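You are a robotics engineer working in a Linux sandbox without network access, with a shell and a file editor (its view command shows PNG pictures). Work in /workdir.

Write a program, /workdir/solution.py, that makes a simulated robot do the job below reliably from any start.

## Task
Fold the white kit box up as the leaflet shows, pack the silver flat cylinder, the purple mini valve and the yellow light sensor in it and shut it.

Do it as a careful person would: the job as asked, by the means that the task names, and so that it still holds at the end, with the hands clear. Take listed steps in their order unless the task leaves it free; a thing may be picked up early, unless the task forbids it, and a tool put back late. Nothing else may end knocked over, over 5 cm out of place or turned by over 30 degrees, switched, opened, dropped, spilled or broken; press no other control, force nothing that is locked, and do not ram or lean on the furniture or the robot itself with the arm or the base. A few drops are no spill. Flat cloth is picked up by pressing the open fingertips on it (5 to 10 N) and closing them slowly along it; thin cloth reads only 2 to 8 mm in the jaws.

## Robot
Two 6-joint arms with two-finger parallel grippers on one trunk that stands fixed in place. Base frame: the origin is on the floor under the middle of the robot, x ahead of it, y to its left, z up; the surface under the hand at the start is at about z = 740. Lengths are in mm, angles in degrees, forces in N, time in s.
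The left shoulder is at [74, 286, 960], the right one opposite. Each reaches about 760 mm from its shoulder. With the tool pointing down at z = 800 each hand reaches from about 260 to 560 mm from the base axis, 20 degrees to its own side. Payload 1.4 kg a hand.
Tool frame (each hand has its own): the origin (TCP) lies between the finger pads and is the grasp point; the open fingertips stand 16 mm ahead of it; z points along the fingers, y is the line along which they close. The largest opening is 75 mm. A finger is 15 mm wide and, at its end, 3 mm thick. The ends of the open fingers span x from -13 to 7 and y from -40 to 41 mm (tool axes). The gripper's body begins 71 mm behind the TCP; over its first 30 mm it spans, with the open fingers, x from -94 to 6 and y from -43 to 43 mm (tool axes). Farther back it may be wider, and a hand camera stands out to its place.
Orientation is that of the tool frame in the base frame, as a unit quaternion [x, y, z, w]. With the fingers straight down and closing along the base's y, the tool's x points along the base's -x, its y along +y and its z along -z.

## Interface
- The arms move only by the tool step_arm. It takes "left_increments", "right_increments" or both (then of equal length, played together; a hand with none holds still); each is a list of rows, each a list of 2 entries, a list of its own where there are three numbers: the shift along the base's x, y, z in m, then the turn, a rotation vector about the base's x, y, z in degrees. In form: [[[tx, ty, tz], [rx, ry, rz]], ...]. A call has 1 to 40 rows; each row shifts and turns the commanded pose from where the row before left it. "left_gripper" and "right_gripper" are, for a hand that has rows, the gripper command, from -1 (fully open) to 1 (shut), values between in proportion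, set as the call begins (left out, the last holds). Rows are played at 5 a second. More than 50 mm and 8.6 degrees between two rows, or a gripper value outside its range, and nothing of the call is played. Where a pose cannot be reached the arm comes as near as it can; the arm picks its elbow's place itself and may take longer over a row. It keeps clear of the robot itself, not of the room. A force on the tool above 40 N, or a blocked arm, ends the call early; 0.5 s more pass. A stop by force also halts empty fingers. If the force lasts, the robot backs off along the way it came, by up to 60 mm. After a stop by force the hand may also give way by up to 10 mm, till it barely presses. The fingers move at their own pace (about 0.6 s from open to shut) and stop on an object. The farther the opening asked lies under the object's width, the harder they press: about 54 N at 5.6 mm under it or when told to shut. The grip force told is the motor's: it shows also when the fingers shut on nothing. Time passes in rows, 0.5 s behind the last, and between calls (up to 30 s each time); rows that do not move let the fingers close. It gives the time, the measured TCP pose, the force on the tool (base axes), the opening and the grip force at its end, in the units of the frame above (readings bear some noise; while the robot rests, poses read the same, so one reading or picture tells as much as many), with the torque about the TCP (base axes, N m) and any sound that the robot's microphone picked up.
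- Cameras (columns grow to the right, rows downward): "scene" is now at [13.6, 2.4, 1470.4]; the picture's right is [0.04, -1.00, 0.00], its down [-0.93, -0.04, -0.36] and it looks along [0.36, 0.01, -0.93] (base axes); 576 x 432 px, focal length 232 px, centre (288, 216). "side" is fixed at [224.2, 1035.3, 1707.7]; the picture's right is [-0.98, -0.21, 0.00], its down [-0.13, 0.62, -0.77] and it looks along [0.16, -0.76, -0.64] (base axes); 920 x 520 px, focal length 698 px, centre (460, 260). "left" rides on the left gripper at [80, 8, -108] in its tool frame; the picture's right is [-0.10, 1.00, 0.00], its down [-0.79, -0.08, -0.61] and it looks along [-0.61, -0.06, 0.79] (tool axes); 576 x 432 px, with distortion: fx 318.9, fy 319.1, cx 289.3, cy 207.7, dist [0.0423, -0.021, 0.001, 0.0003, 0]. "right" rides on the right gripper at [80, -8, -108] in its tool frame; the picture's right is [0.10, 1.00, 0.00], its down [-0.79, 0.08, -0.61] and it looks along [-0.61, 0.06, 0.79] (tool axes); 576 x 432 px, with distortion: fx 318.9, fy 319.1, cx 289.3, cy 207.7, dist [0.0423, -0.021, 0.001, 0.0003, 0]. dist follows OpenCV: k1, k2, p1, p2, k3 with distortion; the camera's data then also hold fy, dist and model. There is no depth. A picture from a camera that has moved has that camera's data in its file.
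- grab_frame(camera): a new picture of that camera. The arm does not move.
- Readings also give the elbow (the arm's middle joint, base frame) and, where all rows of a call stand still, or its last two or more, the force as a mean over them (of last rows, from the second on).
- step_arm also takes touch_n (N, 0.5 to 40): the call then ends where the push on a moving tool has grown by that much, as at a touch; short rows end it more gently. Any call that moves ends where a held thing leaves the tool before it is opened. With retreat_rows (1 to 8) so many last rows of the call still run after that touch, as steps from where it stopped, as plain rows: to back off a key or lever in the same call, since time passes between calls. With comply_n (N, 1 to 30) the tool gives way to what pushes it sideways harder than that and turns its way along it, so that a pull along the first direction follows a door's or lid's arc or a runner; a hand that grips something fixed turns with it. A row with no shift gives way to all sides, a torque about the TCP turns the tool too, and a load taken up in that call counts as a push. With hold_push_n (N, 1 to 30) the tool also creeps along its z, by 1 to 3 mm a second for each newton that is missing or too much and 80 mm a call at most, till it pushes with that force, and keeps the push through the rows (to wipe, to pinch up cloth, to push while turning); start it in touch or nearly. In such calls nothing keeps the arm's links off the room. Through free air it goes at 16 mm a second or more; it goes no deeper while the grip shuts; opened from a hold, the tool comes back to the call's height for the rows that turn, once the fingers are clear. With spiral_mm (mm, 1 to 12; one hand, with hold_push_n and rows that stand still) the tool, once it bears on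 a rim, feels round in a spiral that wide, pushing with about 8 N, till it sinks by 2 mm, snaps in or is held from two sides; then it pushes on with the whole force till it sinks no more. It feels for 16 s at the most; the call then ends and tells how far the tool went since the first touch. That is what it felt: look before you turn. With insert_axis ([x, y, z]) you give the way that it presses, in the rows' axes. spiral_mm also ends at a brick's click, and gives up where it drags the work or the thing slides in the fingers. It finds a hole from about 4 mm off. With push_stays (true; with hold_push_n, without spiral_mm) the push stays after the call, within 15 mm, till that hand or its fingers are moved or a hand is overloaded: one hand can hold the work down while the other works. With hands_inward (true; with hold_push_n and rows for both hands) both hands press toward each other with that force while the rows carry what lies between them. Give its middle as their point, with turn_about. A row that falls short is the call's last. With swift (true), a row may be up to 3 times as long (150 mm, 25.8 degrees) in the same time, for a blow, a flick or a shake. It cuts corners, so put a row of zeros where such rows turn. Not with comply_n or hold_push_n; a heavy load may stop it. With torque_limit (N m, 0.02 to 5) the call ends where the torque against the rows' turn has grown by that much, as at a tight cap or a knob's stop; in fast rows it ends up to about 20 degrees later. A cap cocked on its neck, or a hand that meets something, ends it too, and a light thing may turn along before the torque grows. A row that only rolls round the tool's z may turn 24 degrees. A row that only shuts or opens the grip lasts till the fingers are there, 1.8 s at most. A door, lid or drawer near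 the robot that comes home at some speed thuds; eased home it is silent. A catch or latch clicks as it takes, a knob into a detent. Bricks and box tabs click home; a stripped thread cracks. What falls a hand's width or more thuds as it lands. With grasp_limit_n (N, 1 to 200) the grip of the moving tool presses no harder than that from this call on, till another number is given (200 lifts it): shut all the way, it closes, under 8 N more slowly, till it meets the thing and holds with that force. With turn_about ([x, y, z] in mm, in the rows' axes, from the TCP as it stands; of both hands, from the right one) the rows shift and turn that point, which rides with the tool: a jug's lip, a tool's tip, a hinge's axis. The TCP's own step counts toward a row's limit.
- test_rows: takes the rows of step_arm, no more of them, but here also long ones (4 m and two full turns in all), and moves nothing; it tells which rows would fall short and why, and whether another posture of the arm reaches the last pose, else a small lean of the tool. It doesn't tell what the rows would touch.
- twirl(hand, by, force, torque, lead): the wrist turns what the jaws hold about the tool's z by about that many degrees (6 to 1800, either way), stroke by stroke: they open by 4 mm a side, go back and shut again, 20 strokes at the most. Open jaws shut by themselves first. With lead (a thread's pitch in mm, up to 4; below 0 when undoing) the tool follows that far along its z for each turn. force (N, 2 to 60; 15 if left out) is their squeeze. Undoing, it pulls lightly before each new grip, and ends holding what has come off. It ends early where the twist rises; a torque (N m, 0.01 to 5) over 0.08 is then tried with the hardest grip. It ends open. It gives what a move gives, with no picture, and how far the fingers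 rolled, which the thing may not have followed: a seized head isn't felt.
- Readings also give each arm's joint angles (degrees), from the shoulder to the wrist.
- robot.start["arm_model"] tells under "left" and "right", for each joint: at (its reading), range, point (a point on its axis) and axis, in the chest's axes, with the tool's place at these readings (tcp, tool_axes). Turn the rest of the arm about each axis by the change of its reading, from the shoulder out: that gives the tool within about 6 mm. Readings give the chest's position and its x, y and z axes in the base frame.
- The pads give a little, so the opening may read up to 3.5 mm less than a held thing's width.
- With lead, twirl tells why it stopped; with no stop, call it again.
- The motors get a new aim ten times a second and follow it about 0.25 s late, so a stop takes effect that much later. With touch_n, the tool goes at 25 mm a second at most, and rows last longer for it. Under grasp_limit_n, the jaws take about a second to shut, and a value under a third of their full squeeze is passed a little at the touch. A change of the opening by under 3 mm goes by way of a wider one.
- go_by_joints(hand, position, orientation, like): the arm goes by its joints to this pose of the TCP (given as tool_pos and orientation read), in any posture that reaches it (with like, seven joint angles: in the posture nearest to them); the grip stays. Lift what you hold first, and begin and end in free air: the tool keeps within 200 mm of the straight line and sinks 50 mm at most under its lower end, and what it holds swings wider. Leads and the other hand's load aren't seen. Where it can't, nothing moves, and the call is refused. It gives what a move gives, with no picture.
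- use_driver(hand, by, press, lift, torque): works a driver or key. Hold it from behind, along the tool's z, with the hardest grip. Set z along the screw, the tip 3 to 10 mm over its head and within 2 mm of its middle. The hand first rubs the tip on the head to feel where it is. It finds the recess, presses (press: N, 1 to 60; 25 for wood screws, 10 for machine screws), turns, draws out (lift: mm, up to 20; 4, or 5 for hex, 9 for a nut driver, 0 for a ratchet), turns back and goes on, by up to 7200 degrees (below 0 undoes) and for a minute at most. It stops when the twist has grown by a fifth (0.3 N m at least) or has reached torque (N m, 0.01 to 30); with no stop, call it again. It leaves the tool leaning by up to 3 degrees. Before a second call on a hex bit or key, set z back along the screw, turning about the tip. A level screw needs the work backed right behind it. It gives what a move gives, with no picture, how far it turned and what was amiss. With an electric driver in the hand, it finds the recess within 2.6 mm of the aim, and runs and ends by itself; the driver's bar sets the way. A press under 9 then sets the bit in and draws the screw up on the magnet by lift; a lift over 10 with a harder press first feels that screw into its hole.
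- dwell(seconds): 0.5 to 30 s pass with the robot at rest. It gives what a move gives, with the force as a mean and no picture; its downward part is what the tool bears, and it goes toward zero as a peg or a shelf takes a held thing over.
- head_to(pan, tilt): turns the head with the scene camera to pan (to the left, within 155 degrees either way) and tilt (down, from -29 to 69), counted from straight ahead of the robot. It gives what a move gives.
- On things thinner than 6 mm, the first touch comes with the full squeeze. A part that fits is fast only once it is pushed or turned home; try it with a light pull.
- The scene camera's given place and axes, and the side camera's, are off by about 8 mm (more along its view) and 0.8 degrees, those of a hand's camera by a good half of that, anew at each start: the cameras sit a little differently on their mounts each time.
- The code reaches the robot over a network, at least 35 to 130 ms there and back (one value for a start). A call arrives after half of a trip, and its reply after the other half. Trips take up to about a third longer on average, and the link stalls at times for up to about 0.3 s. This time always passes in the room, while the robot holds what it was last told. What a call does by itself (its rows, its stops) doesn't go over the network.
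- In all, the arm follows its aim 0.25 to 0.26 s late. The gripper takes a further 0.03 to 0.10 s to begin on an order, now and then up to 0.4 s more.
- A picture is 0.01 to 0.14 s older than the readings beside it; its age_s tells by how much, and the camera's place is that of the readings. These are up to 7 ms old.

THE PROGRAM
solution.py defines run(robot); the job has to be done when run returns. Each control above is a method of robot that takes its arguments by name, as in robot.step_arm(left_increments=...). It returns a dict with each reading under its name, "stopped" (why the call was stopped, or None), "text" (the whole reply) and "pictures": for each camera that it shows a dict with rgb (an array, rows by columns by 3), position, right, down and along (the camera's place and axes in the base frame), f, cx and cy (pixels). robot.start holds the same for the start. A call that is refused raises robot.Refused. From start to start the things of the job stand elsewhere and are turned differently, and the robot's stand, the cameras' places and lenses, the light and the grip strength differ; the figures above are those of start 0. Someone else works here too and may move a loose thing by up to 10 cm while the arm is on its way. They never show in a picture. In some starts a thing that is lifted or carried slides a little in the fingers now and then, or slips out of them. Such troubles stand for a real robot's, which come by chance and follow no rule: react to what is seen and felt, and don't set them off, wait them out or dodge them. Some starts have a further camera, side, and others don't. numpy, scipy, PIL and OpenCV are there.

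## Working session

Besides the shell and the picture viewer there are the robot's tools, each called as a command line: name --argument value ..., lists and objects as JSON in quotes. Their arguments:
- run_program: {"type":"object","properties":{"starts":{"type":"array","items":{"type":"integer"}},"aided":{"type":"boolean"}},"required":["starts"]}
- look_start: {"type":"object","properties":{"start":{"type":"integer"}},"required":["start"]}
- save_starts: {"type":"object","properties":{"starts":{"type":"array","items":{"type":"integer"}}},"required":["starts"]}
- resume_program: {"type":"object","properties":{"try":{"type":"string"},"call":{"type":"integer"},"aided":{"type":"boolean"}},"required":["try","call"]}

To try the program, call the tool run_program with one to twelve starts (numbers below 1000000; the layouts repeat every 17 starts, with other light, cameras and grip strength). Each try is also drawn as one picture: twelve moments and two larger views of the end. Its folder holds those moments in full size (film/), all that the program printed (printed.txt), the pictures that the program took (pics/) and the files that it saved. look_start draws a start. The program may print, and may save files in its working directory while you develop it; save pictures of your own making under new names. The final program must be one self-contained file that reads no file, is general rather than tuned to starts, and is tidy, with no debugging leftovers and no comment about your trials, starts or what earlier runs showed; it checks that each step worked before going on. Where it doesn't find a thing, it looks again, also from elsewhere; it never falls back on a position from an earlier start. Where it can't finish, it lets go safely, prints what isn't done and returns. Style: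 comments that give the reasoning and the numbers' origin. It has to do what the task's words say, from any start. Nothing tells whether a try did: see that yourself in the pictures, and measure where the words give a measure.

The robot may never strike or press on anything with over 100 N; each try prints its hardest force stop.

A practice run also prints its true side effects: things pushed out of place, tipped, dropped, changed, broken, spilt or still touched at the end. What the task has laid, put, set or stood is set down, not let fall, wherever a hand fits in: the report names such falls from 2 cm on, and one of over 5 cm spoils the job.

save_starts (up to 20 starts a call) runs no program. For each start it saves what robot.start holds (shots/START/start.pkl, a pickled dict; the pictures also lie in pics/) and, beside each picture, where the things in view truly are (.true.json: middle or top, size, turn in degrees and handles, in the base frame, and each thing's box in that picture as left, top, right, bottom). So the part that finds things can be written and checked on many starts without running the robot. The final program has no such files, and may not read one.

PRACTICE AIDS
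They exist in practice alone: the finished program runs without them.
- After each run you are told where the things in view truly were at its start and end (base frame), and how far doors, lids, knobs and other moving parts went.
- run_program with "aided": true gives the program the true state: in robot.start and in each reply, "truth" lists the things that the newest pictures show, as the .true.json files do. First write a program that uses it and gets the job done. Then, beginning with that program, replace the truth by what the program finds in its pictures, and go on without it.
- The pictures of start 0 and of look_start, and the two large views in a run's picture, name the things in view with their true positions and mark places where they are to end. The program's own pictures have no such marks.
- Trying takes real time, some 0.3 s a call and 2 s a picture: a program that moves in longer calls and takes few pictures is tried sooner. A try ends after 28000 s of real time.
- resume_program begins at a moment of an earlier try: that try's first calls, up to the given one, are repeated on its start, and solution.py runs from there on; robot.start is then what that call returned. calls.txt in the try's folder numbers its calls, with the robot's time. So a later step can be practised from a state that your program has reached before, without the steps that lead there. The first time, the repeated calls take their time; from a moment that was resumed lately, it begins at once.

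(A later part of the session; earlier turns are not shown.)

```bash
cd /workdir && ls && wc -l src/*.py hooks.py dry.py && cat build && cat src/1_geometry.py src/2_box.py
```

```text
__pycache__
arm.py
build
calib_outline.py
cam.py
common.py
crop.py
dev.py
dry.py
dv.py
e.py
e_ears.py
errfit.py
errfit2.py
hingefit.py
hooks.py
kin.py
last
lg
meet.py
meetfit.py
meetfit2.py
mk
model.py
mont.py
old
pics
runs
shots
solution.py
src
start0
steps.py
t.py
v
vis.py
   163 src/1_geometry.py
   147 src/2_box.py
   258 src/3_vision.py
   339 src/4_arm.py
   271 src/5_bench.py
   225 src/6_parts.py
   584 src/7_fold.py
   119 hooks.py
    69 dry.py
  2175 total
#!/bin/bash
# build [dev [stop_at [run_dir step]]]
cd /workdir
if [ "$1" != dev ]; then cat src/[1-9]*.py > solution.py
else ( cat src/[1-9]*.py | sed 's/^def run(robot):/def _run(robot, job):/; /^    job = Job(robot)$/d'; cat hooks.py; echo "STOP_AT = ${2:-99}"
  if [ -n "$3" ]; then echo "RESUME = '$(base64 -w0 runs/$3/ck_$4.pkl)'"; grep -m1 "^STEP $4 " runs/$3/log.txt >&2; else echo "RESUME = None"; fi ) > solution.py
fi
python3 -m py_compile solution.py && python3 -m pyflakes solution.py 2>/dev/null | head
"""Fold the white kit box from its flat blank, pack three parts in it and shut it.

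The arms are soft and read their pose some degrees wrong, so the program first calibrates them on
the blank, whose outline is known. It slides the blank to where both hands reach it well and
follows the leaflet: sides, ears, front wall, inner wall, back wall and lid, wings and flap; then
it packs and shuts. One hand pins the card while the other folds. Card springs back by about half,
so a crease that has to stay is folded well past its place and held there. Each step is checked
with a camera, the jaws or the microphone, and is begun anew if it has not worked.

Units are mm, degrees and N. A pose is a place p and a matrix R whose columns are the axes.
"""
import copy
from functools import lru_cache
from itertools import product

import cv2
import numpy as np
from scipy.ndimage import label, map_coordinates, median_filter, minimum_filter1d
from scipy.optimize import least_squares
from scipy.spatial.transform import Rotation

TABLE = 740.0                       # height of the table top
SIDE = {'left': 1, 'right': -1}     # sign of y on each hand's side
OTHER = {'left': 'right', 'right': 'left'}
UP = np.array([0.0, 0.0, 1.0])
ZERO = np.zeros(3)


class Setback(Exception):
    """A move was stopped or something was not seen: the step has to be begun anew."""


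class Unfinished(Exception):
    """A step has failed at every attempt."""


# ---------------------------------------------------------------------------------------------
# Rotations and the arms' kinematics
# ---------------------------------------------------------------------------------------------

def rotation(vector):
    return cv2.Rodrigues(np.radians(np.asarray(vector, float)))[0]


def rotation_vector(R):
    return np.degrees(Rotation.from_matrix(R).as_rotvec())


def rot_x(angle):
    return rotation([angle, 0, 0])


def rot_y(angle):
    return rotation([0, angle, 0])


def rot_z(angle):
    return rotation([0, 0, angle])


def sin(angle):
    return np.sin(np.radians(angle))


def cos(angle):
    return np.cos(np.radians(angle))


def heading(vector):
    return np.degrees(np.arctan2(vector[1], vector[0]))


def wrap(angle, period=360):
    return (angle + period / 2) % period - period / 2


def length(vector):
    return np.linalg.norm(vector, axis=-1)


DOWN = np.diag([-1.0, 1.0, -1.0])   # fingers straight down, closing along y
TIP = 16.0                          # the fingertips stand this far ahead of the TCP


def tool(toward, tilt=0, roll=0):
    """Tool axes with the fingers leaning by tilt toward a heading; the camera trails at roll 0."""
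    return rot_z(toward) @ rot_y(-tilt) @ DOWN @ rot_z(roll)


# Links and joint ranges are those of robot.start["arm_model"], without its third joint, which
# never moves. The elbow is kept from its last 20 degrees, where the arm is all but straight.
JOINT_RANGE = np.array([[-148, 173], [-88, 118], [20, 175], [-88, 88], [2, 178], [-118, 118]])


def shoulder(hand):
    return np.array([60.0, 300.0 * SIDE[hand], 960.0])


def forward(hand, q):
    """The TCP's place, its axes and the Jacobian (mm and radians) at joint angles q."""
    s = SIDE[hand]
    chain = (([0, 0, -s], q[0], [20, 0, 0]), ([0, 1, 0], q[1], [0, 0, 264]),
             ([0, 1, 0], q[2] - 90, [245, 0, 60]), ([0, 1, 0], q[3], [74, 0, 0]),
             ([0, 0, s], q[4] - 90, [0, 0, 0]), ([-s, 0, 0], q[5], [166.3, 0, -44]))
    p, R, axes, pivots = shoulder(hand), np.eye(3), [], []
    for axis, angle, link in chain:
        axes.append(R @ axis)
        pivots.append(p)
        R = R @ rotation(np.array(axis) * angle)
        p = p + R @ link
    jacobian = np.vstack([np.cross(axes, p - np.array(pivots)).T, np.transpose(axes)])
    return p, R @ [[0, 0, 1], [0, 1, 0], [-1, 0, 0]], jacobian


def inverse(hand, p, R):
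    """Joint angles for a pose of the TCP, elbow up; None beyond the arm's reach."""
    s, x, z = SIDE[hand], R[:, 0], R[:, 2]
    wrist = p - 44 * x - 166.3 * z - shoulder(hand)
    out = rot_z(heading(wrist))[:, 0]
    pitch = np.degrees(np.arctan2(-z[2], z @ out))
    yaw = np.degrees(np.arcsin(np.clip(z @ np.cross(UP, out), -1, 1)))
    r, h = wrist @ out - 20 - 74 * cos(pitch), wrist[2] + 74 * sin(pitch)
    upper, fore, span = 264.0, np.hypot(245, 60), np.hypot(r, h)
    if not upper - fore < span < upper + fore:
        return None
    elbow = np.degrees(np.arccos((upper**2 + fore**2 - span**2) / (2 * upper * fore)))
    rise = heading([r, h]) + np.degrees(np.arccos((upper**2 + span**2 - fore**2)
                                                  / (2 * upper * span)))
    slope = rise - 180 + elbow - heading([245, 60])
    unrolled = -(out * sin(pitch) + UP * cos(pitch))
    roll = heading([unrolled @ x, np.cross(unrolled, x) @ z])
    return np.array([-s * heading(wrist), 90 - rise, rise - slope, pitch + slope,
                     90 + s * yaw, -s * roll])


def joint_room(hand, p, R, point=(0, 0, TIP)):
    """Degrees left to the nearest joint limit with that point of the tool at p; < 0 out of reach."""
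    q = inverse(hand, p - R @ point, R)
    return -99.0 if q is None else min((q - JOINT_RANGE[:, 0]).min(), (JOINT_RANGE[:, 1] - q).min())


@lru_cache(maxsize=None)
def hand_points(gap):
    """Points 13 mm apart or less on the hand's outside, in tool axes, without the fingers' ends.

    A finger is a triangular plate that is straight on the camera's side and thickens toward its
    root; its measures are from the hand camera's pictures, the body's from the task's text.
    """
    points = []
    for z in np.arange(-8, -70, -12):
        back = np.interp(-z, [1, 22, 39, 49, 54], [-20, -40, -60, -80, -105])
        outer = gap / 2 + np.interp(-z, [0, 20, 38, 54], [8, 15, 22, 30])
        points += [(x, y, z) for x in np.linspace(back, 6.5, int(-back / 13) + 3)
                   for y in (-outer, -gap / 2, gap / 2, outer)]
    points += [(x, y, z) for x in np.linspace(-94, 6, 9) for y in np.linspace(-43, 43, 8)
               for z in (-71, -86, -101)]
    points += [(-44 + 32 * cos(a), 32 * sin(a), z) for a in range(0, 360, 24)
               for z in range(-113, -200, -13)]
    points += [(x, y, z) for x in (20, 33, 46, 59, 70, 80, 91, 102) for y in (-24, -12, 0, 12, 24)
               for z in ((-98, -110, -120, -130) if x >= 70 else (-120,))]
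    return np.array(points, float)


# ---------------------------------------------------------------------------------------------
# The box: flat panels on hinges
# ---------------------------------------------------------------------------------------------
# The box's axes start in the middle of its floor: v runs toward the lid and u across, away from
# the robot. Names with + lie at +u. The outline was measured in hand-camera pictures of the blank.

CARD = 3.0      # the card's thickness; the hinges lie in its middle plane


def make_panels():
    """name: (parent, outline in the flat blank, a point on the hinge, direction away from it)"""
    def both(half):
        return half + [(-u, v) for u, v in half[::-1]]

    panels = {
        'base': (None, both([(91.5, -81.5), (91.5, 81.5)]), (0, 0), (0, 1)),
        'back': ('base', both([(92, 81.5), (92, 129.7)]), (0, 81.5), (0, 1)),
        'lid': ('back', both([(87.8, 129.7), (87.8, 282.5)]), (0, 129.7), (0, 1)),
        'flap': ('lid', both([(83, 282.5), (71, 323.5)]), (0, 282.5), (0, 1)),
        'front': ('base', both([(92.3, -129.6), (92.3, -81.5)]), (0, -81.5), (0, -1)),
        'top': ('front', both([(88, -136.3), (88, -129.6)]), (0, -129.6), (0, -1)),
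        'inner': ('top', both([(28, -182.8), (30, -185.8), (60, -185.8), (62, -182.8),
                               (86, -182.8), (88, -136.3)]), (0, -136.3), (0, -1))}
    side = [(91.5, -78.2), (140, -78.2), (140, 78.2), (91.5, 78.2)]
    front_ear = [(95, -138.7), (128, -138.7), (138, -118.7), (138, -78.2), (95, -78.2)]
    back_ear = [(95, 78.2), (138, 78.2), (138, 113.7), (128, 134.1), (95, 134.1)]
    wing = [(87, 136.2), (96.4, 138.3), (107, 146.7), (118, 161.7), (127.6, 180.4),
            (127.6, 261.4), (87, 277.5)]
    for s in (1, -1):
        for kind, parent, outline, hinge, way in (
                ('side', 'base', side, (91.5 * s, 0), (s, 0)),
                ('front ear', named('side', s), front_ear, (0, -78.2), (0, -1)),
                ('back ear', named('side', s), back_ear, (0, 78.2), (0, 1)),
                ('wing', 'lid', wing, (87 * s, 0), (s, 0))):
            panels[named(kind, s)] = (parent, [(s * u, v) for u, v in outline][::s], hinge, way)
    return panels


def named(kind, s):
    return kind + ('+' if s > 0 else '-')


PANELS = make_panels()
NAMES = list(PANELS)


def make_rim():
    """Points every 4 mm round each panel and both slots, on both faces of the card.

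    Returns their places, their outward directions, their faces (+-1), their panels' numbers and
    the numbers of the panels beyond (-1 where the card is cut).
    """
    loops = [(name, PANELS[name][1]) for name in NAMES]
    loops += [('base', [(u, -73.2), (u + 36, -73.2), (u + 36, -77.7), (u, -77.7)])
              for u in (27, -63)]
    rows = []
    for name, loop in loops:
        loop = np.array(loop, float)
        for a, b in zip(loop, np.roll(loop, -1, 0)):
            size = length(b - a)
            if size < 6:
                continue
            out = np.array([b[1] - a[1], a[0] - b[0]]) / size
            for t in np.linspace(2.5 / size, 1 - 2.5 / size, max(2, int(size / 4))):
                x = a + t * (b - a)
                beyond = [i for i, other in enumerate(NAMES) if other != name and cv2.pointPolygonTest(
                    np.float32(PANELS[other][1]), tuple(x + 1.2 * out), False) > 0] + [-1]
                rows += [(*x, face * CARD / 2, *out, 0, face, NAMES.index(name), beyond[0])
                         for face in (1, -1)]
    rows = np.array(rows)
    return rows[:, :3], rows[:, 3:6], rows[:, 6], rows[:, 7].astype(int), rows[:, 8].astype(int)


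def make_hull(outline):
    """The outward normals and offsets of an outline's convex hull."""
    corners = cv2.convexHull(np.float32(outline))[:, 0]
    sides = np.roll(corners, -1, 0) - corners
    normals = np.c_[sides[:, 1], -sides[:, 0]] / length(sides)[:, None]
    return normals, (normals * corners).sum(1)


RIM_AT, RIM_OUT, RIM_FACE, RIM_PANEL, RIM_BEYOND = make_rim()
HULLS = [make_hull(PANELS[name][1]) for name in NAMES]


class Box:
    """Where the box lies and how far each hinge is folded up (0 is flat)."""

    def __init__(self, x, y, yaw, angle=None):
        self.p, self.R = np.array([x, y, TABLE + CARD / 2]), rot_z(yaw)
        self.angle = dict(angle or dict.fromkeys(NAMES, 0.0))

    @property
    def place(self):
        return np.array([self.p[0], self.p[1], heading(self.R[:, 0])])

    def bent(self, angles):
        box = copy.copy(self)
        box.angle = {**self.angle, **angles}
        return box

    def moved(self, change, pivot, hinges=()):
        """Shifted by change[:3], turned by change[3:6] about pivot, and bent by the rest."""
        box = self.bent({name: self.angle[name] + a for name, a in zip(hinges, change[6:])})
        turn = rotation(change[3:6])
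        box.p, box.R = pivot + turn @ (self.p - pivot) + change[:3], turn @ self.R
        return box

    def frames(self):
        """For each panel, the R and p that take points of the flat blank to the room."""
        frames = {None: (self.R, self.p)}
        for name, (parent, _, (u, v), (du, dv)) in PANELS.items():
            R, p = frames[parent]
            turned = R @ rotation(np.array([dv, -du, 0]) * self.angle[name])
            frames[name] = (turned, p + (R - turned) @ [u, v, 0])
        return tuple(np.array([frames[name][k] for name in NAMES]) for k in (0, 1))

    def spot(self, name, point):
        """Where a point of the flat blank is now, and its panel's axes."""
        R, p = (each[NAMES.index(name)] for each in self.frames())
        return p + R @ point, R

    def rim(self, numbers):
        R, p = (each[RIM_PANEL[numbers]] for each in self.frames())
        return np.einsum('nij,nj->ni', R, RIM_AT[numbers]) + p

    def outlines(self):
        return [np.c_[PANELS[name][1], np.zeros(len(PANELS[name][1]))] @ R.T + p
                for name, R, p in zip(NAMES, *self.frames())]

    def distance(self, points):
        """About how near the points come to the card."""
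        nearest = np.inf
        for R, p, (normals, offsets) in zip(*self.frames(), HULLS):
            local = (points - p) @ R
            beside = np.maximum((local[:, :2] @ normals.T - offsets).max(1), 0)
            nearest = min(nearest, np.hypot(beside, local[:, 2]).min())
        return nearest - CARD / 2

    def at(self, point, R=DOWN, force=ZERO):
        """A way point given in the box's axes, with its height counted from the table."""
        return self.p + self.R @ (point - UP * CARD / 2), self.R @ R, self.R @ force

    def local(self, p):
        return (p - self.p) @ self.R + UP * CARD / 2
```

```bash
cd /workdir && cat src/3_vision.py
```

```text
# ---------------------------------------------------------------------------------------------
# Pictures
# ---------------------------------------------------------------------------------------------

# name: (colour class, length, width and height of the part's body, without rod or plug)
PARTS = {'purple mini valve': ('purple', (70, 25, 18)),
         'yellow light sensor': ('yellow', (50, 32, 18)),
         'silver flat cylinder': ('grey', (50, 36, 19))}


class View:
    """One picture with its camera."""

    def __init__(self, picture):
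        self.p = np.array(picture['position'], float)
        u, _, vt = np.linalg.svd(np.transpose([picture[k] for k in ('right', 'down', 'along')]))
        self.R = u @ vt
        self.pivot = self.p         # the point about which the camera's axes are uncertain
        self.focal = np.array([picture['f'], picture.get('fy', picture['f'])], float)
        self.centre = np.array([picture['cx'], picture['cy']], float)
        self.distortion = np.array(picture.get('dist', np.zeros(5)), float)
        rgb = cv2.GaussianBlur(np.float32(picture['rgb']), (0, 0), 0.7)
        self.light = rgb.max(2)
        # Blue less some red is high on the card and low on wood and on the card's brown cuts.
        self.white = rgb[..., 2] - 0.45 * rgb[..., 0]
        # The grippers and the robot's plate are broad black patches; a cut edge is a thin one.
        black = np.uint8(self.light < 0.36 * np.percentile(self.light, 95))
        broad = cv2.morphologyEx(black, cv2.MORPH_OPEN, np.ones((9, 9), np.uint8))
        self.hidden = cv2.dilate(broad, np.ones((7, 7), np.uint8)) > 0
        self.colour = self.classify(np.log(rgb + 4))

    @staticmethod
    def classify(log_rgb):
        """Colour classes, from log ratios to the table's wood, which takes out light and cast.

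        Against the wood, blue over green reads +0.27 on card and metal, +0.7 on the valve and
        -1.0 on the sensor; the card is 0.24 brighter.
        """
        red, green, blue = np.moveaxis(log_rgb, 2, 0)
        red, blue = red - green, blue - green
        wood = (abs(red - 0.15) < 0.12) & (abs(blue + 0.36) < 0.17) & (green > 4.2)
        if wood.sum() > 500:
            red, green, blue = (each - np.median(each[wood]) for each in (red, green, blue))
        else:
            red, green, blue = red - 0.13, green - 5.1, blue + 0.32
        purple = (blue > 0.48) & (red > -0.08)
        neutral = (blue > 0.13) & ~purple
        return {'wood': (abs(blue + 0.03) < 0.16) & (abs(red) < 0.15) & (green > -0.8),
                'yellow': blue < -0.45, 'purple': purple,
                'card': neutral & (green > -0.2), 'grey': neutral & (green <= -0.2),
                'black': green < -0.8}

    def project(self, points):
        X = (points - self.p) @ self.R
        depth = np.maximum(X[..., 2], 1e-3)
        x, y = X[..., 0] / depth, X[..., 1] / depth
        r = np.minimum(x * x + y * y, 2.5)
        k1, k2, p1, p2, k3 = self.distortion
        radial = 1 + r * (k1 + r * (k2 + r * k3))
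        return self.centre + self.focal * np.stack(
            [x * radial + 2 * p1 * x * y + p2 * (r + 2 * x * x),
             y * radial + p1 * (r + 2 * y * y) + 2 * p2 * x * y], -1)

    def on_table(self, image, xs, ys):
        """The image as it falls on the table top: rows are xs, columns ys."""
        x, y = np.meshgrid(xs, ys, indexing='ij')
        pixels = np.float32(np.clip(self.project(np.dstack([x, y, 0 * x + TABLE])), -9, 9999))
        return cv2.remap(np.float32(image), pixels[..., 0], pixels[..., 1], cv2.INTER_LINEAR)

    def search(self, score, solids, centre, reach, yaws, step, allowed=None):
        """Slide a thing's silhouette over the table. Returns the best (x, y, yaw) and its worth.

        solids are sets of points whose hulls make up the thing, about its foot's middle. The
        worth is the score inside the silhouette, less that in a ring round it, per area.
        """
        shadows = []
        for yaw in yaws:
            rays = [solid @ rot_z(yaw).T + [*centre, TABLE] - self.p for solid in solids]
            shadows.append([(self.p + ray * (TABLE - self.p[2]) / ray[:, 2:])[:, :2] - centre
                            for ray in rays])
        ring = 4 if len(solids) > 1 else int(np.ceil(6 / step))
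        half = int(max(abs(s).max() for each in shadows for s in each) / step) + ring + 1
        span = int(reach / step)
        line = step * np.arange(-span - half, span + half + 1)
        field = self.on_table(score, centre[0] + line, centre[1] + line)
        x, y = np.meshgrid(centre[0] + line[half:-half], centre[1] + line[half:-half], indexing='ij')
        barred = 0 if allowed is None else 9 * ~allowed(x, y)
        best = (-np.inf, None)
        for yaw, shadow in zip(yaws, shadows):
            mask = np.zeros((2 * half + 1,) * 2, np.float32)
            for points in shadow:
                corners = np.int32(np.round(16 * (points[:, ::-1] / step + half)))
                cv2.fillConvexPoly(mask, cv2.convexHull(corners), 1, shift=4)
            template = 2 * mask - cv2.dilate(mask, np.ones((2 * ring + 1,) * 2, np.uint8))
            worth = cv2.matchTemplate(field, template, cv2.TM_CCORR) / mask.sum() - barred
            k = np.unravel_index(worth.argmax(), worth.shape)
            if worth[k] > best[0]:
                best = (worth[k], np.array([x[k], y[k], yaw]))
        return best[1], best[0]

    def find_box(self, angles, centre, reach, yaws):
        """The box, bent as given, from its silhouette on the wood; None if it isn't there."""
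        solids = [points - UP * TABLE for points in Box(0, 0, 0, angles).outlines()]
        score = 1.0 * (self.colour['card'] | self.colour['grey']) - self.colour['wood']
        place, worth = self.search(score * ~self.hidden, solids, centre, reach, yaws, 4)
        if worth < 0.6:
            return None
        fit = self.fit(Box(*place, angles), (6, 4, 3), [10, 10, 0.01, 0.01, 0.01, 4], own_pivot=True)
        return Box(*fit.box.place, angles)

    def find_part(self, name, centre, reach, allowed=None, ignore=False):
        """(x, y, yaw) of a part's body within reach of centre; None if it isn't there."""
        colour, size = PARTS[name]
        c = self.colour

        def broad(mask, width):
            pixels = int(width * self.focal[0] / length(self.p - [*centre, TABLE])) | 1
            return cv2.morphologyEx(np.uint8(mask), cv2.MORPH_OPEN, np.ones((pixels,) * 2, np.uint8))

        others = [c[k] for k in ('wood', 'yellow', 'purple') if k != colour]
        score = 1.0 * c[colour] - np.any(others, 0)
        if colour != 'yellow':
            # Small black and white patches are labels, bright metal or the valve's coil. Broad
            # ones are the robot or the box, and broad grey is card in the shade.
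            score = np.where(broad(c['grey'], 55), -0.3, score) + 0.8 * (c['black'] | c['card'])
            score = np.where(broad(c['card'], 30) | broad(c['black'], 34), -0.3, score)
        score = score * np.logical_not(ignore)
        solid = np.array(list(product((-0.5, 0.5), (-0.5, 0.5), (0, 1)))) * size
        # Its own colour picks the part out; the whole silhouette then gives its place.
        rough, worth = self.search(score + 2 * c[colour] * (colour != 'grey'), [solid], centre, reach,
                                   range(0, 180, 15), 3, allowed)
        if worth < (0.5 if colour == 'grey' else 1.0):
            return None
        return self.search(score, [solid], rough[:2], 18, rough[2] + np.arange(-24, 25, 3), 1)[0]

    def visible_rim(self, box):
        """The rim points that this camera should see: numbers, pixels and outward normals."""
        R, p = box.frames()
        points = box.rim(np.arange(len(RIM_AT)))
        rays = (self.p - points) / length(self.p - points)[:, None]
        facing = (R[RIM_PANEL, :, 2] * rays).sum(1) * RIM_FACE
        beyond = (R[RIM_BEYOND, :, 2] * rays).sum(1) * RIM_FACE
        pixels = self.project(points)
        inside = ((pixels > 3) & (pixels < np.array(self.light.shape[::-1]) - 4)).all(1)
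        # A crease shows as an edge only where the panel beyond it is turned away.
        seen = np.nonzero((facing > 0.12) & ((RIM_BEYOND < 0) | (beyond < 0)) & inside
                          & ((points - self.p) @ self.R[:, 2] > 40))[0]
        seen = seen[~self.hidden[tuple(np.int32(pixels[seen, ::-1].T + 0.5))]]
        for i, (normals, offsets) in enumerate(HULLS):
            a, b = (self.p - p[i]) @ R[i], (points[seen] - p[i]) @ R[i]
            crosses = (b[:, 2] * a[2] < 0) & (RIM_PANEL[seen] != i)
            share = b[:, 2] / np.where(crosses, b[:, 2] - a[2], 1)
            hit = b[:, :2] + (a[:2] - b[:, :2]) * share[:, None]
            seen = seen[~(crosses & ((hit @ normals.T - offsets).max(1) < 1))]
        axes, points, pixels = R[RIM_PANEL[seen]], points[seen], pixels[seen]
        out = np.einsum('nij,nj->ni', axes, RIM_OUT[seen])
        along = self.project(points + np.cross(axes[:, :, 2], out)) - pixels
        normal = np.c_[along[:, 1], -along[:, 0]] / (length(along)[:, None] + 1e-9)
        return seen, pixels, normal * np.sign(((self.project(points + out) - pixels)
                                               * normal).sum(1))[:, None]

    def match(self, box, reach):
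        """For each visible rim point, the place within reach pixels where the white ends."""
        numbers, pixels, normals = self.visible_rim(box)
        steps = np.arange(-reach - 1, reach + 1.01, 0.5)
        rays = (pixels[:, None] + steps[None, :, None] * normals[:, None])[..., ::-1].T
        white = map_coordinates(self.white, rays, order=1, cval=np.nan).T
        drop = np.nan_to_num(white[:, :-4] - white[:, 4:])
        drop[map_coordinates(self.hidden, rays, order=0).T[:, 2:-2]] = 0
        steps = steps[2:-2]
        # Among clear edges the nearest is taken rather than the strongest.
        merit = np.minimum(drop, 45 + drop / 10) * (1 - 0.3 * (steps / reach)**2)
        k = np.clip(merit.argmax(1), 1, len(steps) - 2)
        a, b, c = (drop[np.arange(len(k)), k + d] for d in (-1, 0, 1))
        offset = steps[k] + 0.5 * np.clip(0.5 * (a - c) / np.minimum(a - 2 * b + c, -1e-6), -1, 1)
        found = b > 12
        return numbers[found], (pixels + offset[:, None] * normals)[found], normals[found], numbers

    def fit(self, box, reaches, doubt, hinges=(), own_pivot=False):
        """Move and bend the box until its rim lies on the picture's edges.

        doubt holds the expected errors of the shift, the turn and each hinge.
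        """
        pivot = box.p if own_pivot else self.pivot
        change = np.zeros(6 + len(hinges))
        weight = prior = np.diag(1 / np.square(doubt))
        hits = sought = np.zeros(0, int)
        for reach in reaches:
            numbers, pixels, normals, sought = self.match(box.moved(change, pivot, hinges), reach)
            if len(numbers) < 8:
                break

            def misses(trial):
                shown = self.project(box.moved(trial, pivot, hinges).rim(numbers))
                return ((shown - pixels) * normals).sum(1)

            miss, step = misses(change), np.zeros(len(change))
            slope = np.transpose([(misses(change + d) - miss) * 20 for d in np.eye(len(change)) / 20])
            for _ in range(6):      # least squares, reweighted against false matches
                trust = 0.25 / (max(0.5, reach / 5)**2 + (miss + slope @ step)**2)
                weight = slope.T @ (trust[:, None] * slope) + prior
                step = -np.linalg.solve(weight, slope.T @ (trust * miss) + prior @ change)
            change = change + step
            hits = numbers[abs(miss + slope @ step) < 1.2]
        return Fit(box.moved(change, pivot, hinges), np.linalg.inv(weight), hits, sought)


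class Fit:
    """A box fitted to a picture, with the numbers of the rim points sought and found."""

    def __init__(self, box, covariance, hits, sought):
        self.box, self.covariance, self.hits, self.sought = box, covariance, hits, sought
        self.share = len(hits) / max(len(sought), 1)
        self.support = len(hits) - 0.35 * len(sought)


class Table:
    """What the scene camera shows of the table: its near edge, bare wood and what stands behind."""
    XS, YS = np.arange(120, 1000, 4.0), np.arange(-800, 800, 4.0)

    def __init__(self, view, box):
        wood = view.on_table(view.colour['wood'], self.XS, self.YS) > 0.5
        card = np.zeros(wood.shape, np.uint8)
        for outline in box.outlines():
            corners = (outline[:, 1::-1] - [self.YS[0], self.XS[0]]) / 4
            cv2.fillConvexPoly(card, cv2.convexHull(np.int32(corners + 0.5)), 1)
        # Whatever is smaller than 90 mm one way is a loose part, and the table goes on under it.
        top = cv2.morphologyEx(np.uint8(wood) | card, cv2.MORPH_OPEN, np.ones((3, 3), np.uint8))
        top = cv2.morphologyEx(top, cv2.MORPH_CLOSE, np.ones((15, 15), np.uint8))
        pieces = label(top)[0]
        self.top = pieces == np.bincount(pieces[card > 0]).argmax()
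        first = self.top.argmax(0)
        # Where the robot's plate hides the near edge this is the plate's rim, which errs safe.
        self.edge = np.median(self.XS[first[self.top.any(0) & (abs(self.YS) < 420)]])
        self.top[self.XS < self.edge] = False
        start = np.searchsorted(self.XS, self.edge + 40)
        ends = np.argmin(np.vstack([self.top[start:], np.zeros(len(self.YS), bool)]), 0)
        far = np.where(ends > 10, self.XS[start + ends - 1], 999)
        self.far = minimum_filter1d(median_filter(far, 15), 5)
        self.inland = 4 * cv2.distanceTransform(np.uint8(self.top), cv2.DIST_L2, 5)

    def inside(self, x, y):
        """How far inside the free table top a place lies."""
        return map_coordinates(self.inland, [(np.atleast_1d(x) - self.XS[0]) / 4,
                                             (np.atleast_1d(y) - self.YS[0]) / 4], order=1)

    def clearance(self, points):
        """How near the points come to the leaflet, which leans back 27 degrees, or to the plate.

        The robot's plate reaches to x = 160 between z = 816 and 866; the robot refuses to bring a
        hand nearer to it than about 20 mm.
        """
        x, y, z = points.T
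        leaflet = (np.interp(y, self.YS, self.far) + 0.45 * (z - TABLE) - x).min()
        plate = np.hypot(np.maximum(x - 160, 0), np.maximum(abs(z - 841) - 25, 0))
        return min(leaflet, np.hypot(plate, np.maximum(abs(y) - 435, 0)).min() - 20)
```

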